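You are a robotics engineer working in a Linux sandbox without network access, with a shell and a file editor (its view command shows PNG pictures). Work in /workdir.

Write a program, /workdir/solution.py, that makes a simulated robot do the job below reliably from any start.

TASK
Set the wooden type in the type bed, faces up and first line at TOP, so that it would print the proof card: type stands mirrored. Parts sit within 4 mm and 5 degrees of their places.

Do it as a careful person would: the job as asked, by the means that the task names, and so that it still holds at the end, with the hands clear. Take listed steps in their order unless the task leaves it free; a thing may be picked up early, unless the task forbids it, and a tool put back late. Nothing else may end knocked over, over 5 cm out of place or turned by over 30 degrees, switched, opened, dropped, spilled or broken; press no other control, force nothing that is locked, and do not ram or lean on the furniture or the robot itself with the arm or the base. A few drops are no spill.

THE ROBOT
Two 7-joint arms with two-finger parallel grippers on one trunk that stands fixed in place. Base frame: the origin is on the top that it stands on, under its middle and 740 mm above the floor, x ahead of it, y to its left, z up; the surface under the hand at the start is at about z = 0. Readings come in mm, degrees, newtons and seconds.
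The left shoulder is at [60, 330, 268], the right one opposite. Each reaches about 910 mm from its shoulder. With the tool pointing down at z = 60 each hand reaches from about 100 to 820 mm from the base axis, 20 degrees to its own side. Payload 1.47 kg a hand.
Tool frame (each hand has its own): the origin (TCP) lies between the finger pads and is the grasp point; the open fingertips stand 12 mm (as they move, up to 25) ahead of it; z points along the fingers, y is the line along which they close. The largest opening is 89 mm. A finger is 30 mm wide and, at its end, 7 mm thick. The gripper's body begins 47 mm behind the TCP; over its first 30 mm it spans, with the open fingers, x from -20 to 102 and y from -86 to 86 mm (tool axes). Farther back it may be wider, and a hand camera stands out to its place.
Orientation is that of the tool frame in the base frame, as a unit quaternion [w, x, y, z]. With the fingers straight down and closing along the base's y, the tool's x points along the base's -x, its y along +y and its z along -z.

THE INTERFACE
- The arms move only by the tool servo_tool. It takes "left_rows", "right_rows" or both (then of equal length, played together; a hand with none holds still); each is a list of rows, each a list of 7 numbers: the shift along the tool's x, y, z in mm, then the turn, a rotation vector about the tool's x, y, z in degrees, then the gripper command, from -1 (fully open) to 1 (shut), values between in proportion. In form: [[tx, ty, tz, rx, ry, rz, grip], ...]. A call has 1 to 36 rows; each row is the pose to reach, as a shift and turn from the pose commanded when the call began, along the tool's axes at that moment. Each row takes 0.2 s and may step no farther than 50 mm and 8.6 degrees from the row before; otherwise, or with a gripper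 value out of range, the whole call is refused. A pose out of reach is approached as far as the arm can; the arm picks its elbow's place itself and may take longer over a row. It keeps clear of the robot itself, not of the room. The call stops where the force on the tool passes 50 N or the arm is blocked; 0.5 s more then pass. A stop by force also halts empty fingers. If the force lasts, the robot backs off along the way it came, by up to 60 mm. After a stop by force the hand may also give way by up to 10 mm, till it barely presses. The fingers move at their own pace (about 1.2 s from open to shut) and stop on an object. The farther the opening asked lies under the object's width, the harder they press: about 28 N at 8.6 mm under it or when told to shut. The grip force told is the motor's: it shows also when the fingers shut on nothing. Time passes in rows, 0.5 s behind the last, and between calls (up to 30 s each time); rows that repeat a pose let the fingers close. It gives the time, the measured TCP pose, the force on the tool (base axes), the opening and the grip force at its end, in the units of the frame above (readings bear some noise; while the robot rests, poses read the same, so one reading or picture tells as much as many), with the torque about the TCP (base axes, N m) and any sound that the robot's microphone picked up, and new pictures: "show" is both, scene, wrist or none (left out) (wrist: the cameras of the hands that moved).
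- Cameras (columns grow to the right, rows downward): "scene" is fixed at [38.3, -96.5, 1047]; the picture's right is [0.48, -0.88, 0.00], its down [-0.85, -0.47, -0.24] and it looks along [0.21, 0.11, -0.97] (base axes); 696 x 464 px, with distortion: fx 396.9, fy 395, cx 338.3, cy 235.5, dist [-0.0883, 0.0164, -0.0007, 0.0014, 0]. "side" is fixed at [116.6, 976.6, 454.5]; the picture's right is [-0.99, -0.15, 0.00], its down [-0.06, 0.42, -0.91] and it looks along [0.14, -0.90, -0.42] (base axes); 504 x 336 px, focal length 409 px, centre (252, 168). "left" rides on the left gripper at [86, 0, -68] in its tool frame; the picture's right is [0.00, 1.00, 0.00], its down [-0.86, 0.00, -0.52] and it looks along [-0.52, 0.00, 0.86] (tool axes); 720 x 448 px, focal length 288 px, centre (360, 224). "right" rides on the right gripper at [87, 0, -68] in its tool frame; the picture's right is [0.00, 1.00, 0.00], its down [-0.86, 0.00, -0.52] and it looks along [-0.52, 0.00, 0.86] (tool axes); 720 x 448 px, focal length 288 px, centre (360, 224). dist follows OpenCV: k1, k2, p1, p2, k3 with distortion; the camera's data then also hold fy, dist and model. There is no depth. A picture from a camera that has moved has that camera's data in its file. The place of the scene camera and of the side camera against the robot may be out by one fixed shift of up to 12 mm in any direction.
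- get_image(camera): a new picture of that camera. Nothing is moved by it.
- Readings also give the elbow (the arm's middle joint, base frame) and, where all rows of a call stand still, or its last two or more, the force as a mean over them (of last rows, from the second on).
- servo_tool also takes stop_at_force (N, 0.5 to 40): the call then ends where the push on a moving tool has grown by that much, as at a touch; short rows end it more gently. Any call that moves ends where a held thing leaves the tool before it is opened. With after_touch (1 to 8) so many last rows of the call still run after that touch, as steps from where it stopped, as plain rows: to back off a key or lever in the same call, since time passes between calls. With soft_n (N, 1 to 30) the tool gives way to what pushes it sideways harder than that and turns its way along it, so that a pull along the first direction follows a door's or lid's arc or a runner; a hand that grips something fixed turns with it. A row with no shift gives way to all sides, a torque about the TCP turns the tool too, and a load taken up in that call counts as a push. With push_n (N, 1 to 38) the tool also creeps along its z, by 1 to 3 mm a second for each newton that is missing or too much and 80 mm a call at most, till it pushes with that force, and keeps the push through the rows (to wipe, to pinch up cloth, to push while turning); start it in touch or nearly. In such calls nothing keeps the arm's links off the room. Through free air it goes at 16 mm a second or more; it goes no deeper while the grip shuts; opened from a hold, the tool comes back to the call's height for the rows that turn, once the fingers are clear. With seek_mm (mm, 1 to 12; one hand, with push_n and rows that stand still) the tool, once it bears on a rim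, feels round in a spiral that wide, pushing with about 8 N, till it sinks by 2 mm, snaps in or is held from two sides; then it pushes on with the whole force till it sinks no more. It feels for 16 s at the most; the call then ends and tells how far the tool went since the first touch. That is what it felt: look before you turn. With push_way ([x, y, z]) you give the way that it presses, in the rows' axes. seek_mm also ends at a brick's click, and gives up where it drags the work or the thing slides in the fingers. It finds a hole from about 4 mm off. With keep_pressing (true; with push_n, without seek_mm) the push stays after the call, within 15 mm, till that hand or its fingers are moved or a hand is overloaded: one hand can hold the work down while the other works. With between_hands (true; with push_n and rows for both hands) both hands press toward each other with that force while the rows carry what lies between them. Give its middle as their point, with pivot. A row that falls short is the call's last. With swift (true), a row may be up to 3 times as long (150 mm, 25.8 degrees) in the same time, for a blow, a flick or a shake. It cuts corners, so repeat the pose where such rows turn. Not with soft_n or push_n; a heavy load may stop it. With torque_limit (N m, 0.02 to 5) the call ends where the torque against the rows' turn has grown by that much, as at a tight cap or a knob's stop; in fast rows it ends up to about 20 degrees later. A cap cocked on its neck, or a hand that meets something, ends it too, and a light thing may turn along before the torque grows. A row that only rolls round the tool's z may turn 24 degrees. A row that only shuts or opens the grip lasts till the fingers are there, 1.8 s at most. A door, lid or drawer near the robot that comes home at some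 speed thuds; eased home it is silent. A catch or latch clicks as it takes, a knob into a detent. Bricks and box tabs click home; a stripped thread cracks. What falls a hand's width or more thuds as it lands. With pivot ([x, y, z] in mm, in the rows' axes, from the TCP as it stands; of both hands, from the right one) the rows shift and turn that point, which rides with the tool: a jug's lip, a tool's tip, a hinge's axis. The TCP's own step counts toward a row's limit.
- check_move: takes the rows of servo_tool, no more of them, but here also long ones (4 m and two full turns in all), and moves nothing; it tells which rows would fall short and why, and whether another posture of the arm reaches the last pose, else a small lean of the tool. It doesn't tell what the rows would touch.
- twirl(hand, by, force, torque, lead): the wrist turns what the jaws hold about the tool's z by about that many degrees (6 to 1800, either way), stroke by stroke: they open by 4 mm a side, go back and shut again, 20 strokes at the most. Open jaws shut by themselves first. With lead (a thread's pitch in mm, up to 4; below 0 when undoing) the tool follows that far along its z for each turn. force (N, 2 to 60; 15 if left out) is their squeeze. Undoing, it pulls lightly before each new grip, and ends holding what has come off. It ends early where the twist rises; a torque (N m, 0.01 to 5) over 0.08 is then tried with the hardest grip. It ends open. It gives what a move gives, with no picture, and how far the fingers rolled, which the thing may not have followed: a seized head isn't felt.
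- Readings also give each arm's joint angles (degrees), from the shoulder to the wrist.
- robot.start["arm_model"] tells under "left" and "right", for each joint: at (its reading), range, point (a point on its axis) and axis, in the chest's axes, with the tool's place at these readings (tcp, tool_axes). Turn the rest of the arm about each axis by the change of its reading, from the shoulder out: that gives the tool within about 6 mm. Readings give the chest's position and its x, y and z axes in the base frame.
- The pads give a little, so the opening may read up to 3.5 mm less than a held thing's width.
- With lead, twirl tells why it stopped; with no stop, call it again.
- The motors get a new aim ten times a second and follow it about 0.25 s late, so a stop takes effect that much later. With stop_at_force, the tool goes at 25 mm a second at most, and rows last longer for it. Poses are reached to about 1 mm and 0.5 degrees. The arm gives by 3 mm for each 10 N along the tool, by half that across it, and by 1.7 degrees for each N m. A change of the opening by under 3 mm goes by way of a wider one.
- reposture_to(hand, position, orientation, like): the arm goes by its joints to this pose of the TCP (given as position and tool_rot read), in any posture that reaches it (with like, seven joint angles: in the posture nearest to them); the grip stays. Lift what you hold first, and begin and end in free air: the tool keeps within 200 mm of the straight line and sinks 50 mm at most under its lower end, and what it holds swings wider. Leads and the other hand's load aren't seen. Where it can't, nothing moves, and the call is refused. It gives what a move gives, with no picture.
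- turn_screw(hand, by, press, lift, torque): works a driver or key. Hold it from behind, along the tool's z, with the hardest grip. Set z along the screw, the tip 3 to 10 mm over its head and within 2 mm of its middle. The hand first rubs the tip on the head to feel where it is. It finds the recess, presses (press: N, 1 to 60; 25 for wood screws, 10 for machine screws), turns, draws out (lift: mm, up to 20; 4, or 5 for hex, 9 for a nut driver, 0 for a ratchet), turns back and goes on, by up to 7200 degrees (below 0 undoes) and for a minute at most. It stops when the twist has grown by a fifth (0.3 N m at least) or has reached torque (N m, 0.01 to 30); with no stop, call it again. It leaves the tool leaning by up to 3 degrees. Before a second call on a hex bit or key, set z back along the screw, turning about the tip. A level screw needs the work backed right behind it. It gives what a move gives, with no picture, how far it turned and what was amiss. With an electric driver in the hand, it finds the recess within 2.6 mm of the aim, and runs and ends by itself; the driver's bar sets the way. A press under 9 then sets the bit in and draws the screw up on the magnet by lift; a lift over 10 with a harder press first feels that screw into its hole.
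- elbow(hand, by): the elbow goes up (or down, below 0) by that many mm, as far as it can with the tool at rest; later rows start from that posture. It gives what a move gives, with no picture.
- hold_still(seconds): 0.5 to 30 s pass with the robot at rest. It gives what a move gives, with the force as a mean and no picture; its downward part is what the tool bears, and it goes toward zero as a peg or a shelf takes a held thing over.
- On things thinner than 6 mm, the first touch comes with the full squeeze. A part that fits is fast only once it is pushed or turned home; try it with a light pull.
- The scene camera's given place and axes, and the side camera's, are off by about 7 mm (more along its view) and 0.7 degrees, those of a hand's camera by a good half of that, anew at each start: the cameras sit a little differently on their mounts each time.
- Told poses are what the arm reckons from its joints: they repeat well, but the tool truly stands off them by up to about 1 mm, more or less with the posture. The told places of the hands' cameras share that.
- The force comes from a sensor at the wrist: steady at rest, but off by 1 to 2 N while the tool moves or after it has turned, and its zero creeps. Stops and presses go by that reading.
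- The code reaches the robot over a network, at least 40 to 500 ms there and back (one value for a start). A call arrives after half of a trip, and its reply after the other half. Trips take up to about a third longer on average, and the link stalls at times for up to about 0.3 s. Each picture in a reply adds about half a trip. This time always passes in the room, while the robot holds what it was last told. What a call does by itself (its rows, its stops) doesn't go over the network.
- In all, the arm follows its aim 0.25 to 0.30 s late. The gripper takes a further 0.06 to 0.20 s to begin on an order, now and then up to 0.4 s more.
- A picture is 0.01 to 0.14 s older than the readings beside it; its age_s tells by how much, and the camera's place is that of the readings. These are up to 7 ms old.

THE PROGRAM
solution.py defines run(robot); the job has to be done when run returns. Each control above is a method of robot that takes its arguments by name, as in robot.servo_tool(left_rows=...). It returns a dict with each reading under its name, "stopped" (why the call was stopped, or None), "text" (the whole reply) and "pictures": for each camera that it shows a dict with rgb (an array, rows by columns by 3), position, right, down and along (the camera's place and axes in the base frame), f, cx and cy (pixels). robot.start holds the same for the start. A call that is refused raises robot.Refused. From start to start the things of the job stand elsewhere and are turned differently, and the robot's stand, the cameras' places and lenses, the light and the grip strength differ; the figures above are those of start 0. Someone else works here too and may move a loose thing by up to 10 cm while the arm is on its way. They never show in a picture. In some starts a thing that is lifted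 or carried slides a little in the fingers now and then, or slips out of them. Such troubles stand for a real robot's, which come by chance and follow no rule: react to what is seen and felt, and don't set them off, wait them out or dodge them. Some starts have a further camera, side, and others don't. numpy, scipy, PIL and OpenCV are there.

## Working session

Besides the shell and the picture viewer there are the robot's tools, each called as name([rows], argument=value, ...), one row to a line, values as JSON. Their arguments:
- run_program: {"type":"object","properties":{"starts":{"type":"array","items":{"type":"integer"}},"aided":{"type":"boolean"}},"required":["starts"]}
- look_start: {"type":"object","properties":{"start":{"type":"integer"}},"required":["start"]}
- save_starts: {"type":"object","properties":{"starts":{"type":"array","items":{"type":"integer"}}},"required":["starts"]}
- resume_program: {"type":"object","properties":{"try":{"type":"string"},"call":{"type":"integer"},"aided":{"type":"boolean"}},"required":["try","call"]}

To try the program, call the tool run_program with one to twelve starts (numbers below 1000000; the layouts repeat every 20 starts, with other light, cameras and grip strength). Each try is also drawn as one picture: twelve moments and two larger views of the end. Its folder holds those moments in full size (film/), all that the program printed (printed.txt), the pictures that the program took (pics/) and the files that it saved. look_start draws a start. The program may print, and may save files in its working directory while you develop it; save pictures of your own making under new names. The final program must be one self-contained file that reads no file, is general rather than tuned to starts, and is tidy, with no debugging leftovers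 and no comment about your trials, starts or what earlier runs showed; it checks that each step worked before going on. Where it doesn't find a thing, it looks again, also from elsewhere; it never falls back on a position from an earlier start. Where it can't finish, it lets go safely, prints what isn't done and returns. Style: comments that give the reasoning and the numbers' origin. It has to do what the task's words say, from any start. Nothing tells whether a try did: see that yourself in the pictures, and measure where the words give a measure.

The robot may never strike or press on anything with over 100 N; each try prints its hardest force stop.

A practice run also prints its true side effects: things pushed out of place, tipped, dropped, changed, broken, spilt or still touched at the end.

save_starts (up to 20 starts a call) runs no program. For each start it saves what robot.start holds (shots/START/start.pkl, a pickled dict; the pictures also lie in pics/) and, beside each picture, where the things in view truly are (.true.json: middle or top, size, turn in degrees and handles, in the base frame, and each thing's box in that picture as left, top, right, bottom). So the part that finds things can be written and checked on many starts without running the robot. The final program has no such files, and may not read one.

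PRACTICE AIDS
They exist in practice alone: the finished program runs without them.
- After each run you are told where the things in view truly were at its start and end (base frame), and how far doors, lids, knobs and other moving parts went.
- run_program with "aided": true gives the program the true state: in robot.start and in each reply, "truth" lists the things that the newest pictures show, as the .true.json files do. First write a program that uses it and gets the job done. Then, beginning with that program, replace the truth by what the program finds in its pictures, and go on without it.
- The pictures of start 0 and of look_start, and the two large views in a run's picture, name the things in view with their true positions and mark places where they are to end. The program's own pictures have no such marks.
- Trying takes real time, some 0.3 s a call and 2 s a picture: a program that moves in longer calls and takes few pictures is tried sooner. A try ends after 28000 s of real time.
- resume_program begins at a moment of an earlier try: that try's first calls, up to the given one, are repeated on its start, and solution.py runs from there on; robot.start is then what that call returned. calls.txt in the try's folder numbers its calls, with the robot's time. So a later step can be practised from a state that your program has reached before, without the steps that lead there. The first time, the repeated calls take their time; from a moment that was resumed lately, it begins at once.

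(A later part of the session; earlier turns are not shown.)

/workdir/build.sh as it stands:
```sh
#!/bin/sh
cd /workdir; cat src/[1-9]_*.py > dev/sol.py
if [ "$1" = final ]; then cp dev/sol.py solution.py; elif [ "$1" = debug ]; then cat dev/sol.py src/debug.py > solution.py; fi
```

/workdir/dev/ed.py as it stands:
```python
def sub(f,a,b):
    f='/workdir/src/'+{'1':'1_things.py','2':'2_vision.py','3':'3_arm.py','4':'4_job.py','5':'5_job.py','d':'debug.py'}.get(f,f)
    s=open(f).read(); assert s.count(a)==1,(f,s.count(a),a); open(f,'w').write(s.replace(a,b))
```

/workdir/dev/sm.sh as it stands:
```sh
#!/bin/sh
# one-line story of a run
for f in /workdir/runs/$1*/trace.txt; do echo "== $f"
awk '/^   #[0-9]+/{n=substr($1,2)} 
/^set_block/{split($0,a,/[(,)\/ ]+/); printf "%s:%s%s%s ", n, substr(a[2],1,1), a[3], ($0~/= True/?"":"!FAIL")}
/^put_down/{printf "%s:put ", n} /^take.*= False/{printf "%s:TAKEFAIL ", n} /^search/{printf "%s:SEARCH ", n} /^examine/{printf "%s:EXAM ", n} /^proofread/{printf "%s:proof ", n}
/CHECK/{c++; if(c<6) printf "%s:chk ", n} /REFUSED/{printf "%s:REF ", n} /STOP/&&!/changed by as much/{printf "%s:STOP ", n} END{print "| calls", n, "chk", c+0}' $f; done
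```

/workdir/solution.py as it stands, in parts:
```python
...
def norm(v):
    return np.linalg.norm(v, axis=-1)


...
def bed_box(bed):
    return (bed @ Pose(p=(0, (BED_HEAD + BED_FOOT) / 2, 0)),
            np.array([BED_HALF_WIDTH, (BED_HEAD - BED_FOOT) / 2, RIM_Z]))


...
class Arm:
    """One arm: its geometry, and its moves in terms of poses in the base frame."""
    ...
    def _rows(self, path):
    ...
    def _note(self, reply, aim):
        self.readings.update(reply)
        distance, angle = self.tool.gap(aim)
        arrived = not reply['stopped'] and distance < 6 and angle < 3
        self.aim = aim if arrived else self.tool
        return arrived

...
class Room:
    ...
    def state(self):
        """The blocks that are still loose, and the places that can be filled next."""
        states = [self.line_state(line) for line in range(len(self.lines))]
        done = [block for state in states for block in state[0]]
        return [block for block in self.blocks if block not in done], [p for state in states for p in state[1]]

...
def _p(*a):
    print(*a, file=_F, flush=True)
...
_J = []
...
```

```bash
cd /workdir/dev; python - <<'E'
from ed import sub
sub('4','''            boxes.append(bed_box(self.bed))
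''','''            middle, half = bed_box(self.bed)
            boxes.append((middle, half + (2.5, 2.5, 0)))        # unlike a block, it doesn't yield to a finger's corner
''')
sub('5','range(6 * len(','range(9 * len(')
E
cd ..; ./build.sh debug; cat > src/stress.py <<'E'

_LIMIT = 1400
_rng = []
_follow = Arm.follow
def _f(self, path, **limits):
    import sys
    if not _rng: _rng.append(np.random.default_rng(int(np.asarray(self.robot.start['pictures']['scene']['rgb']).sum())))
    g = _rng[0]
    if self.held and sys._getframe(1).f_code.co_name == 'travel' and 5 < len(path) < 30 and len(_rng) < 8 and g.random() < (0.6 if len(_J[0].room.state()[0]) < 9 else 0.15):
        rows = self._rows(path + [path[-1]] * 4)
        if norm(np.diff(rows[:, 3:6], axis=0)).max() < 8.5:
            k = len(path) - int(g.integers(0, min(7, len(path)))); rows[k:k + 2, 6] = 1 - 2 * (self.width + 7) / 89
            _rng.append(k); _p('INJECT', k, len(path), path[min(k, len(path) - 1)].p)
            return self._note(self.robot.servo_tool(**{self.name + '_rows': rows.tolist()}), path[-1])
    return _follow(self, path, **limits)
Arm.follow = _f
E
cat src/stress.py >> solution.py
```

```text
(no output)
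```

run_program(starts=[102,110,111,113,114,115,116,117], aided=true)

```text
start 102: the program ran to its end; ended at 972 s after 537 calls; force stops 0; side effects: none; picture: runs/015_start102/film.png
truly, at the start (base frame, mm): letter c type block middle [151.0, -189.0, 12.0], turned -42.0 degrees; letter r type block middle [146.0, 97.0, 12.0], turned 15.0 degrees; letter a type block middle [386.0, -429.0, 12.0], turned -27.0 degrees; letter f type block middle [225.0, -171.0, 12.0], turned 8.0 degrees; letter t type block middle [476.0, -189.0, 12.0], turned -54.0 degrees; letter w type block middle [391.0, 220.0, 12.0], turned 70.0 degrees; letter i type block middle [311.0, -178.0, 12.0], turned 123.0 degrees; letter t type block middle [156.0, -109.0, 12.0], turned -82.0 degrees; letter h type block middle [294.0, 210.0, 12.0], turned 121.0 degrees; heart type block middle [339.0, 333.0, 12.0], turned 52.0 degrees; letter h type block middle [354.0, -253.0, 12.0], turned -36.0 degrees; letter e type block middle [376.0, 156.0, 12.0], turned -5.0 degrees; letter a type block middle [470.0, 160.0, 12.0], turned -141.0 degrees; letter r type block middle [460.0, 288.0, 12.0], turned 125.0 degrees; letter t type block middle [386.0, -166.0, 12.0], turned -67.0 degrees; proof card middle [616.0, -45.0, 107.0], turned -91.0 degrees
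truly, at the end (base frame, mm): letter c type block middle [389.0, -81.0, 18.0], turned -90.0 degrees; letter r type block middle [269.0, 13.0, 18.0], turned -90.0 degrees; letter a type block middle [389.0, -15.0, 18.0], turned -90.0 degrees; letter f type block middle [389.0, 16.0, 18.0], turned -90.0 degrees; letter t type block middle [269.0, 43.0, 18.0], turned -90.0 degrees; letter w type block middle [329.0, -76.0, 18.0], turned -90.0 degrees; letter i type block middle [329.0, -46.0, 18.0], turned 90.0 degrees; letter t type block middle [329.0, -24.0, 18.0], turned -90.0 degrees; letter h type block middle [329.0, 6.0, 18.0], turned -90.0 degrees; heart type block middle [329.0, 42.0, 18.0], turned -90.0 degrees; letter h type block middle [269.0, -82.0, 18.0], turned -90.0 degrees; letter e type block middle [269.0, -52.0, 18.0], turned -90.0 degrees; letter a type block middle [269.0, -20.0, 18.0], turned -90.0 degrees; letter r type block middle [389.0, -49.0, 18.0], turned -90.0 degrees; letter t type block middle [389.0, 43.0, 18.0], turned -90.0 degrees
The proof reads: CRAFT / WITH(heart) / HEART
The T has slipped out of the fingers.
The E has slipped out of the fingers.
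The E has slipped out of the fingers.
The E has slipped out of the fingers.
The H has slipped out of the fingers.
The A has slipped out of the fingers.
The A has slipped out of the fingers.
All lines are set and proofread.
EVAL worst 1.1 mm 0.4 deg 
real 1168 s; BED (329.0, -19.7, -90.35)

start 110: the program ran to its end; ended at 1180 s after 596 calls; force stops 0; side effects: none; picture: runs/015_start110/film.png
truly, at the start (base frame, mm): letter c type block middle [306.0, -93.0, 12.0], turned -82.0 degrees; letter r type block middle [162.0, 100.0, 12.0], turned 108.0 degrees; letter a type block middle [373.0, -93.0, 12.0], turned -99.0 degrees; letter f type block middle [435.0, -170.0, 12.0], turned -79.0 degrees; letter t type block middle [482.0, 445.0, 12.0], turned 8.0 degrees; letter w type block middle [173.0, 462.0, 12.0], turned 117.0 degrees; letter i type block middle [226.0, -70.0, 12.0], turned 107.0 degrees; letter t type block middle [279.0, -232.0, 12.0], turned -102.0 degrees; letter h type block middle [194.0, 295.0, 12.0], turned 87.0 degrees; heart type block middle [551.0, 334.0, 12.0], turned 99.0 degrees; letter h type block middle [344.0, -337.0, 12.0], turned 106.0 degrees; letter e type block middle [173.0, 44.0, 12.0], turned -86.0 degrees; letter a type block middle [412.0, 306.0, 12.0], turned 173.0 degrees; letter r type block middle [221.0, 216.0, 12.0], turned -11.0 degrees; letter t type block middle [277.0, -345.0, 12.0], turned -101.0 degrees; proof card middle [607.0, 131.0, 107.0], turned -89.0 degrees
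truly, at the end (base frame, mm): letter c type block middle [389.0, 19.0, 18.0], turned -90.0 degrees; letter r type block middle [389.0, 51.0, 18.0], turned -90.0 degrees; letter a type block middle [389.0, 85.0, 18.0], turned -90.0 degrees; letter f type block middle [389.0, 116.0, 18.0], turned -90.0 degrees; letter t type block middle [269.0, 143.0, 18.0], turned -90.0 degrees; letter w type block middle [329.0, 23.0, 18.0], turned -90.0 degrees; letter i type block middle [329.0, 54.0, 18.0], turned 90.0 degrees; letter t type block middle [389.0, 143.0, 18.0], turned -90.0 degrees; letter h type block middle [329.0, 106.0, 18.0], turned -90.0 degrees; heart type block middle [329.0, 142.0, 18.0], turned -90.0 degrees; letter h type block middle [269.0, 18.0, 18.0], turned 90.0 degrees; letter e type block middle [269.0, 48.0, 18.0], turned -90.0 degrees; letter a type block middle [269.0, 80.0, 18.0], turned -90.0 degrees; letter r type block middle [269.0, 113.0, 18.0], turned -90.0 degrees; letter t type block middle [329.0, 76.0, 18.0], turned -90.0 degrees
The proof reads: CRAFT / WITH(heart) / HEART
The C has slipped out of the fingers.
The A has slipped out of the fingers.
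The H has slipped out of the fingers.
The A has slipped out of the fingers.
The A has slipped out of the fingers.
The A has slipped out of the fingers.
All lines are set and proofread.
EVAL worst 1.1 mm 0.3 deg H flipped
real 1324 s; BED (328.8, 80.3, -89.69)

start 111: the program ran to its end; ended at 1086 s after 627 calls; force stops 0; side effects: none; picture: runs/015_start111/film.png
truly, at the start (base frame, mm): letter c type block middle [507.0, -212.0, 12.0], turned 58.0 degrees; letter r type block middle [160.0, 111.0, 12.0], turned 30.0 degrees; letter a type block middle [261.0, -357.0, 12.0], turned -81.0 degrees; letter f type block middle [386.0, -124.0, 12.0], turned 30.0 degrees; letter t type block middle [379.0, 180.0, 12.0], turned 117.0 degrees; letter w type block middle [318.0, 249.0, 12.0], turned 90.0 degrees; letter i type block middle [58.0, -170.0, 12.0], turned 140.0 degrees; letter t type block middle [289.0, -244.0, 12.0], turned -37.0 degrees; letter h type block middle [175.0, 203.0, 12.0], turned -134.0 degrees; heart type block middle [198.0, 386.0, 12.0], turned -168.0 degrees; letter h type block middle [321.0, -153.0, 12.0], turned 41.0 degrees; letter e type block middle [148.0, 49.0, 12.0], turned -132.0 degrees; letter a type block middle [324.0, 455.0, 12.0], turned 67.0 degrees; letter r type block middle [248.0, 200.0, 12.0], turned 10.0 degrees; letter t type block middle [127.0, -27.0, 12.0], turned -16.0 degrees; proof card middle [571.0, 88.0, 107.0], turned -77.0 degrees
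truly, at the end (base frame, mm): letter c type block middle [389.0, -31.0, 18.0], turned -90.0 degrees; letter r type block middle [269.0, 63.0, 18.0], turned -90.0 degrees; letter a type block middle [269.0, 29.0, 18.0], turned -90.0 degrees; letter f type block middle [389.0, 66.0, 18.0], turned -90.0 degrees; letter t type block middle [329.0, 26.0, 18.0], turned -90.0 degrees; letter w type block middle [329.0, -28.0, 18.0], turned -90.0 degrees; letter i type block middle [329.0, 4.0, 18.0], turned 90.0 degrees; letter t type block middle [269.0, 93.0, 18.0], turned -90.0 degrees; letter h type block middle [329.0, 56.0, 18.0], turned -90.0 degrees; heart type block middle [329.0, 92.0, 18.0], turned -90.0 degrees; letter h type block middle [269.0, -32.0, 18.0], turned -90.0 degrees; letter e type block middle [269.0, -2.0, 18.0], turned -90.0 degrees; letter a type block middle [389.0, 35.0, 18.0], turned -90.0 degrees; letter r type block middle [389.0, 1.0, 18.0], turned -90.0 degrees; letter t type block middle [389.0, 93.0, 18.0], turned -90.0 degrees
The proof reads: CRAFT / WITH(heart) / HEART
The C has slipped out of the fingers.
The R has slipped out of the fingers.
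The R has slipped out of the fingers.
The R has slipped out of the fingers.
The R has slipped out of the fingers.
The R has slipped out of the fingers.
The A has slipped out of the fingers.
The A has slipped out of the fingers.
All lines are set and proofread.
EVAL worst 1.1 mm 0.0 deg 
real 1326 s; BED (328.9, 30.1, -89.96)

start 113: the program ran to its end; ended at 906 s after 485 calls; force stops 0; side effects: none; picture: runs/015_start113/film.png
truly, at the start (base frame, mm): letter c type block middle [145.0, 5.0, 12.0], turned -67.0 degrees; letter r type block middle [491.0, 368.0, 12.0], turned 149.0 degrees; letter a type block middle [361.0, -397.0, 12.0], turned 115.0 degrees; letter f type block middle [287.0, -339.0, 12.0], turned -53.0 degrees; letter t type block middle [379.0, 397.0, 12.0], turned 127.0 degrees; letter w type block middle [326.0, 245.0, 12.0], turned -164.0 degrees; letter i type block middle [167.0, -209.0, 12.0], turned -179.0 degrees; letter t type block middle [388.0, -142.0, 12.0], turned 160.0 degrees; letter h type block middle [229.0, 316.0, 12.0], turned -137.0 degrees; heart type block middle [428.0, 261.0, 12.0], turned -7.0 degrees; letter h type block middle [276.0, -153.0, 12.0], turned -57.0 degrees; letter e type block middle [347.0, 174.0, 12.0], turned -110.0 degrees; letter a type block middle [187.0, 225.0, 12.0], turned -47.0 degrees; letter r type block middle [576.0, 286.0, 12.0], turned -35.0 degrees; letter t type block middle [447.0, -201.0, 12.0], turned 44.0 degrees; proof card middle [582.0, 56.0, 107.0], turned -102.0 degrees
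truly, at the end (base frame, mm): letter c type block middle [389.0, -31.0, 18.0], turned -90.0 degrees; letter r type block middle [389.0, 1.0, 18.0], turned -90.0 degrees; letter a type block middle [269.0, 30.0, 18.0], turned -90.0 degrees; letter f type block middle [389.0, 66.0, 18.0], turned -90.0 degrees; letter t type block middle [329.0, 26.0, 18.0], turned -90.0 degrees; letter w type block middle [329.0, -28.0, 18.0], turned -90.0 degrees; letter i type block middle [329.0, 4.0, 18.0], turned -90.0 degrees; letter t type block middle [389.0, 93.0, 18.0], turned -90.0 degrees; letter h type block middle [329.0, 56.0, 18.0], turned -90.0 degrees; heart type block middle [329.0, 92.0, 18.0], turned -90.0 degrees; letter h type block middle [269.0, -32.0, 18.0], turned -90.0 degrees; letter e type block middle [269.0, -2.0, 18.0], turned -90.0 degrees; letter a type block middle [389.0, 34.0, 18.0], turned -90.0 degrees; letter r type block middle [269.0, 63.0, 18.0], turned -90.0 degrees; letter t type block middle [269.0, 93.0, 18.0], turned -90.0 degrees
The proof reads: CRAFT / WITH(heart) / HEART
The (heart) has slipped out of the fingers.
The (heart) has slipped out of the fingers.
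The R has slipped out of the fingers.
The A has slipped out of the fingers.
The A has slipped out of the fingers.
The A has slipped out of the fingers.
The A has slipped out of the fingers.
All lines are set and proofread.
EVAL worst 2.0 mm 0.4 deg 
real 1142 s; BED (328.8, 29.5, -89.56)

start 114: the program ran to its end; ended at 1284 s after 776 calls; force stops 0; side effects: none; picture: runs/015_start114/film.png
truly, at the start (base frame, mm): letter c type block middle [303.0, -462.0, 12.0], turned 110.0 degrees; letter r type block middle [325.0, 210.0, 12.0], turned 9.0 degrees; letter a type block middle [270.0, -281.0, 12.0], turned 32.0 degrees; letter f type block middle [264.0, 163.0, 12.0], turned 141.0 degrees; letter t type block middle [457.0, 158.0, 12.0], turned 81.0 degrees; letter w type block middle [399.0, 293.0, 12.0], turned 28.0 degrees; letter i type block middle [562.0, -320.0, 12.0], turned -134.0 degrees; letter t type block middle [463.0, -235.0, 12.0], turned 131.0 degrees; letter h type block middle [365.0, 378.0, 12.0], turned 72.0 degrees; heart type block middle [62.0, 159.0, 12.0], turned -74.0 degrees; letter h type block middle [334.0, -318.0, 12.0], turned -84.0 degrees; letter e type block middle [475.0, 263.0, 12.0], turned -109.0 degrees; letter a type block middle [150.0, 234.0, 12.0], turned 164.0 degrees; letter r type block middle [147.0, 53.0, 12.0], turned 136.0 degrees; letter t type block middle [440.0, -347.0, 12.0], turned -8.0 degrees; proof card middle [600.0, -8.0, 107.0], turned -80.0 degrees
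truly, at the end (base frame, mm): letter c type block middle [389.0, -81.0, 18.0], turned -90.0 degrees; letter r type block middle [389.0, -49.0, 18.0], turned -90.0 degrees; letter a type block middle [269.0, -20.0, 18.0], turned -90.0 degrees; letter f type block middle [389.0, 16.0, 18.0], turned -90.0 degrees; letter t type block middle [329.0, -24.0, 18.0], turned -90.0 degrees; letter w type block middle [329.0, -77.0, 18.0], turned -90.0 degrees; letter i type block middle [329.0, -46.0, 18.0], turned -90.0 degrees; letter t type block middle [389.0, 43.0, 18.0], turned -90.0 degrees; letter h type block middle [329.0, 6.0, 18.0], turned -90.0 degrees; heart type block middle [329.0, 42.0, 18.0], turned -90.0 degrees; letter h type block middle [269.0, -82.0, 18.0], turned -90.0 degrees; letter e type block middle [269.0, -52.0, 18.0], turned -90.0 degrees; letter a type block middle [389.0, -15.0, 18.0], turned -90.0 degrees; letter r type block middle [269.0, 13.0, 18.0], turned -90.0 degrees; letter t type block middle [269.0, 43.0, 18.0], turned -90.0 degrees
The proof reads: CRAFT / WITH(heart) / HEART
The C has slipped out of the fingers.
The R has slipped out of the fingers.
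The R has slipped out of the fingers.
The R has slipped out of the fingers.
The R has slipped out of the fingers.
The R has slipped out of the fingers.
The E has slipped out of the fingers.
The A has slipped out of the fingers.
All lines are set and proofread.
EVAL worst 1.8 mm 0.2 deg 
real 1528 s; BED (328.6, -20.5, -89.76)

start 115: the program ran to its end; ended at 1176 s after 621 calls; force stops 0; side effects: none; picture: runs/015_start115/film.png
truly, at the start (base frame, mm): letter c type block middle [184.0, -233.0, 12.0], turned 179.0 degrees; letter r type block middle [233.0, 183.0, 12.0], turned 150.0 degrees; letter a type block middle [442.0, -368.0, 12.0], turned -77.0 degrees; letter f type block middle [212.0, -574.0, 12.0], turned -106.0 degrees; letter t type block middle [463.0, -16.0, 12.0], turned -21.0 degrees; letter w type block middle [337.0, 111.0, 12.0], turned -141.0 degrees; letter i type block middle [145.0, -546.0, 12.0], turned 12.0 degrees; letter t type block middle [467.0, -229.0, 12.0], turned -56.0 degrees; letter h type block middle [129.0, -25.0, 12.0], turned 58.0 degrees; heart type block middle [433.0, 68.0, 12.0], turned -70.0 degrees; letter h type block middle [180.0, -436.0, 12.0], turned -152.0 degrees; letter e type block middle [474.0, -131.0, 12.0], turned 0.0 degrees; letter a type block middle [197.0, -32.0, 12.0], turned 2.0 degrees; letter r type block middle [313.0, 31.0, 12.0], turned -163.0 degrees; letter t type block middle [249.0, -326.0, 12.0], turned 28.0 degrees; proof card middle [598.0, -135.0, 107.0], turned -91.0 degrees
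truly, at the end (base frame, mm): letter c type block middle [389.0, -231.0, 18.0], turned -90.0 degrees; letter r type block middle [389.0, -199.0, 18.0], turned -90.0 degrees; letter a type block middle [390.0, -165.0, 21.0], turned -90.0 degrees; letter f type block middle [389.0, -134.0, 18.0], turned -90.0 degrees; letter t type block middle [269.0, -107.0, 18.0], turned -90.0 degrees; letter w type block middle [329.0, -228.0, 18.0], turned -90.0 degrees; letter i type block middle [329.0, -196.0, 18.0], turned -90.0 degrees; letter t type block middle [389.0, -107.0, 18.0], turned -90.0 degrees; letter h type block middle [329.0, -144.0, 18.0], turned -90.0 degrees; heart type block middle [329.0, -108.0, 18.0], turned -90.0 degrees; letter h type block middle [269.0, -232.0, 18.0], turned -90.0 degrees; letter e type block middle [269.0, -202.0, 18.0], turned -90.0 degrees; letter a type block middle [269.0, -170.0, 18.0], turned -90.0 degrees; letter r type block middle [269.0, -137.0, 18.0], turned -90.0 degrees; letter t type block middle [329.0, -174.0, 18.0], turned -90.0 degrees
The proof reads: CRAFT / WITH(heart) / HEART
The (heart) has slipped out of the fingers.
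The (heart) has slipped out of the fingers.
The R has slipped out of the fingers.
The A has slipped out of the fingers.
The I has slipped out of the fingers.
The I has slipped out of the fingers.
The I has slipped out of the fingers.
The I has slipped out of the fingers.
The I has slipped out of the fingers.
The I has slipped out of the fingers.
All lines are set and proofread.
EVAL worst 3.6 mm 13.0 deg 
real 1389 s; BED (328.8, -170.1, -90.27)

start 116: the program ran to its end; ended at 1154 s after 632 calls; force stops 0; side effects: none; picture: runs/015_start116/film.png
truly, at the start (base frame, mm): letter c type block middle [212.0, -273.0, 12.0], turned -56.0 degrees; letter r type block middle [167.0, 24.0, 12.0], turned 64.0 degrees; letter a type block middle [309.0, -334.0, 12.0], turned 147.0 degrees; letter f type block middle [539.0, -324.0, 12.0], turned -74.0 degrees; letter t type block middle [471.0, 91.0, 12.0], turned -128.0 degrees; letter w type block middle [477.0, 205.0, 12.0], turned -111.0 degrees; letter i type block middle [479.0, -101.0, 12.0], turned -75.0 degrees; letter t type block middle [460.0, -470.0, 12.0], turned -58.0 degrees; letter h type block middle [336.0, 316.0, 12.0], turned -84.0 degrees; heart type block middle [304.0, 147.0, 12.0], turned -133.0 degrees; letter h type block middle [410.0, -319.0, 12.0], turned -136.0 degrees; letter e type block middle [363.0, 158.0, 12.0], turned -171.0 degrees; letter a type block middle [427.0, 313.0, 12.0], turned -76.0 degrees; letter r type block middle [245.0, 214.0, 12.0], turned 162.0 degrees; letter t type block middle [367.0, -490.0, 12.0], turned -65.0 degrees; proof card middle [624.0, -56.0, 107.0], turned -89.0 degrees
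truly, at the end (base frame, mm): letter c type block middle [389.0, -131.0, 18.0], turned -90.0 degrees; letter r type block middle [269.0, -37.0, 18.0], turned -90.0 degrees; letter a type block middle [389.0, -64.0, 18.0], turned -90.0 degrees; letter f type block middle [389.0, -34.0, 18.0], turned -90.0 degrees; letter t type block middle [389.0, -7.0, 18.0], turned -90.0 degrees; letter w type block middle [329.0, -126.0, 18.0], turned -90.0 degrees; letter i type block middle [329.0, -96.0, 18.0], turned -90.0 degrees; letter t type block middle [269.0, -7.0, 18.0], turned -90.0 degrees; letter h type block middle [329.0, -44.0, 18.0], turned -90.0 degrees; heart type block middle [329.0, -8.0, 18.0], turned -90.0 degrees; letter h type block middle [269.0, -132.0, 18.0], turned -90.0 degrees; letter e type block middle [269.0, -102.0, 18.0], turned -90.0 degrees; letter a type block middle [269.0, -72.0, 18.0], turned -90.0 degrees; letter r type block middle [389.0, -99.0, 18.0], turned -90.0 degrees; letter t type block middle [329.0, -74.0, 18.0], turned -90.0 degrees
The proof reads: CRAFT / WITH(heart) / HEART
The T has slipped out of the fingers.
The T has slipped out of the fingers.
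The I has slipped out of the fingers.
The H has slipped out of the fingers.
The T has slipped out of the fingers.
The R has slipped out of the fingers.
The R has slipped out of the fingers.
The R has slipped out of the fingers.
The W has slipped out of the fingers.
All lines are set and proofread.
EVAL worst 2.3 mm 0.0 deg 
real 1317 s; BED (328.4, -68.8, -90.03)

start 117: the program ran to its end; ended at 912 s after 563 calls; force stops 0; side effects: none; picture: runs/015_start117/film.png
truly, at the start (base frame, mm): letter c type block middle [438.0, -257.0, 12.0], turned -38.0 degrees; letter r type block middle [187.0, 8.0, 12.0], turned 53.0 degrees; letter a type block middle [374.0, -405.0, 12.0], turned 113.0 degrees; letter f type block middle [472.0, -196.0, 12.0], turned -10.0 degrees; letter t type block middle [428.0, 117.0, 12.0], turned -87.0 degrees; letter w type block middle [115.0, 3.0, 12.0], turned -27.0 degrees; letter i type block middle [458.0, -68.0, 12.0], turned 9.0 degrees; letter t type block middle [181.0, -93.0, 12.0], turned -107.0 degrees; letter h type block middle [233.0, 111.0, 12.0], turned -83.0 degrees; heart type block middle [361.0, 227.0, 12.0], turned 159.0 degrees; letter h type block middle [246.0, -308.0, 12.0], turned 137.0 degrees; letter e type block middle [462.0, -7.0, 12.0], turned 6.0 degrees; letter a type block middle [196.0, -201.0, 12.0], turned 119.0 degrees; letter r type block middle [371.0, 161.0, 12.0], turned -12.0 degrees; letter t type block middle [227.0, -460.0, 12.0], turned 53.0 degrees; proof card middle [601.0, -134.0, 107.0], turned -95.0 degrees
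truly, at the end (base frame, mm): letter c type block middle [389.0, -131.0, 18.0], turned -90.0 degrees; letter r type block middle [389.0, -99.0, 18.0], turned -89.0 degrees; letter a type block middle [389.0, -66.0, 18.0], turned -89.0 degrees; letter f type block middle [389.0, -36.0, 18.0], turned -90.0 degrees; letter t type block middle [269.0, -7.0, 18.0], turned -90.0 degrees; letter w type block middle [329.0, -127.0, 18.0], turned -90.0 degrees; letter i type block middle [329.0, -96.0, 18.0], turned -90.0 degrees; letter t type block middle [389.0, -8.0, 18.0], turned -89.0 degrees; letter h type block middle [269.0, -132.0, 18.0], turned -90.0 degrees; heart type block middle [329.0, -8.0, 18.0], turned -90.0 degrees; letter h type block middle [329.0, -44.0, 18.0], turned -90.0 degrees; letter e type block middle [269.0, -102.0, 18.0], turned -90.0 degrees; letter a type block middle [269.0, -71.0, 18.0], turned -90.0 degrees; letter r type block middle [269.0, -37.0, 18.0], turned -90.0 degrees; letter t type block middle [329.0, -74.0, 18.0], turned -90.0 degrees
The proof reads: CRAFT / WITH(heart) / HEART
The H has slipped out of the fingers.
The E has slipped out of the fingers.
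The A has slipped out of the fingers.
The A has slipped out of the fingers.
The T has slipped out of the fingers.
The R has slipped out of the fingers.
The A has slipped out of the fingers.
The T has slipped out of the fingers.
All lines are set and proofread.
EVAL worst 2.2 mm 0.6 deg 
real 1128 s; BED (329.1, -70.4, -89.59)
```

```bash
cd /workdir; ls; wc -l src/*; cat build.sh; cat dev/story.sh; cat dev/tr.sh
```

```text
build.sh
dev
out
pics
runs
shots
solution.py
src
src_010
src_014
start0
trace.txt
   214 src/1_things.py
   563 src/2_vision.py
   267 src/3_arm.py
   412 src/4_job.py
   449 src/5_job.py
    95 src/debug.py
    16 src/stress.py
  2016 total
#!/bin/sh
cd /workdir; cat src/[1-9]_*.py > dev/sol.py
if [ "$1" = final ]; then cp dev/sol.py solution.py; elif [ "$1" = debug ]; then cat dev/sol.py src/debug.py > solution.py; fi
#!/bin/sh
cd /workdir; dev/sm.sh $1 | sed -E 's/[0-9]+:[lr][A-Z*] //g; s/[0-9]+:put //g' | paste - - | sed 's/.*runs.//; s/.trace.txt//'
grep "^examine" runs/$1*/trace.txt | sed 's/runs.//; s/.trace.txt//; s/  */ /g' | cut -c1-150
echo -n "enter fails: "; grep -c "enter.*False" runs/$1*/trace.txt | grep -v ':0' | tr '\n' ' ' | sed 's/runs.[0-9]*_//g; s/.trace.txt//g'; echo
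#!/bin/sh
# tr.sh run from to : compact trace between call numbers
awk -v a=$2 -v b=$3 '/^   #[0-9]+/{n=substr($1,2)+0} n>=a&&n<=b' /workdir/runs/$1*/trace.txt | grep -v '^left_\|ELBOW\|^$' | sed -e 's/ q=\[[^]]*\]//; s/servo //; s/  */ /g; s/, /,/g; s/STOP stopped in row/STOP/; s/the force on the tool changed by as much.*/force/; s/ \[0\.[0-9]s\]//; s/ 10\.5\]/]/g; s/(right hand)//; s/(left hand)//; s/ z\[[- ]*0\. [- ]*0\. -1\.\]//' | cut -c1-${4:-170}
```

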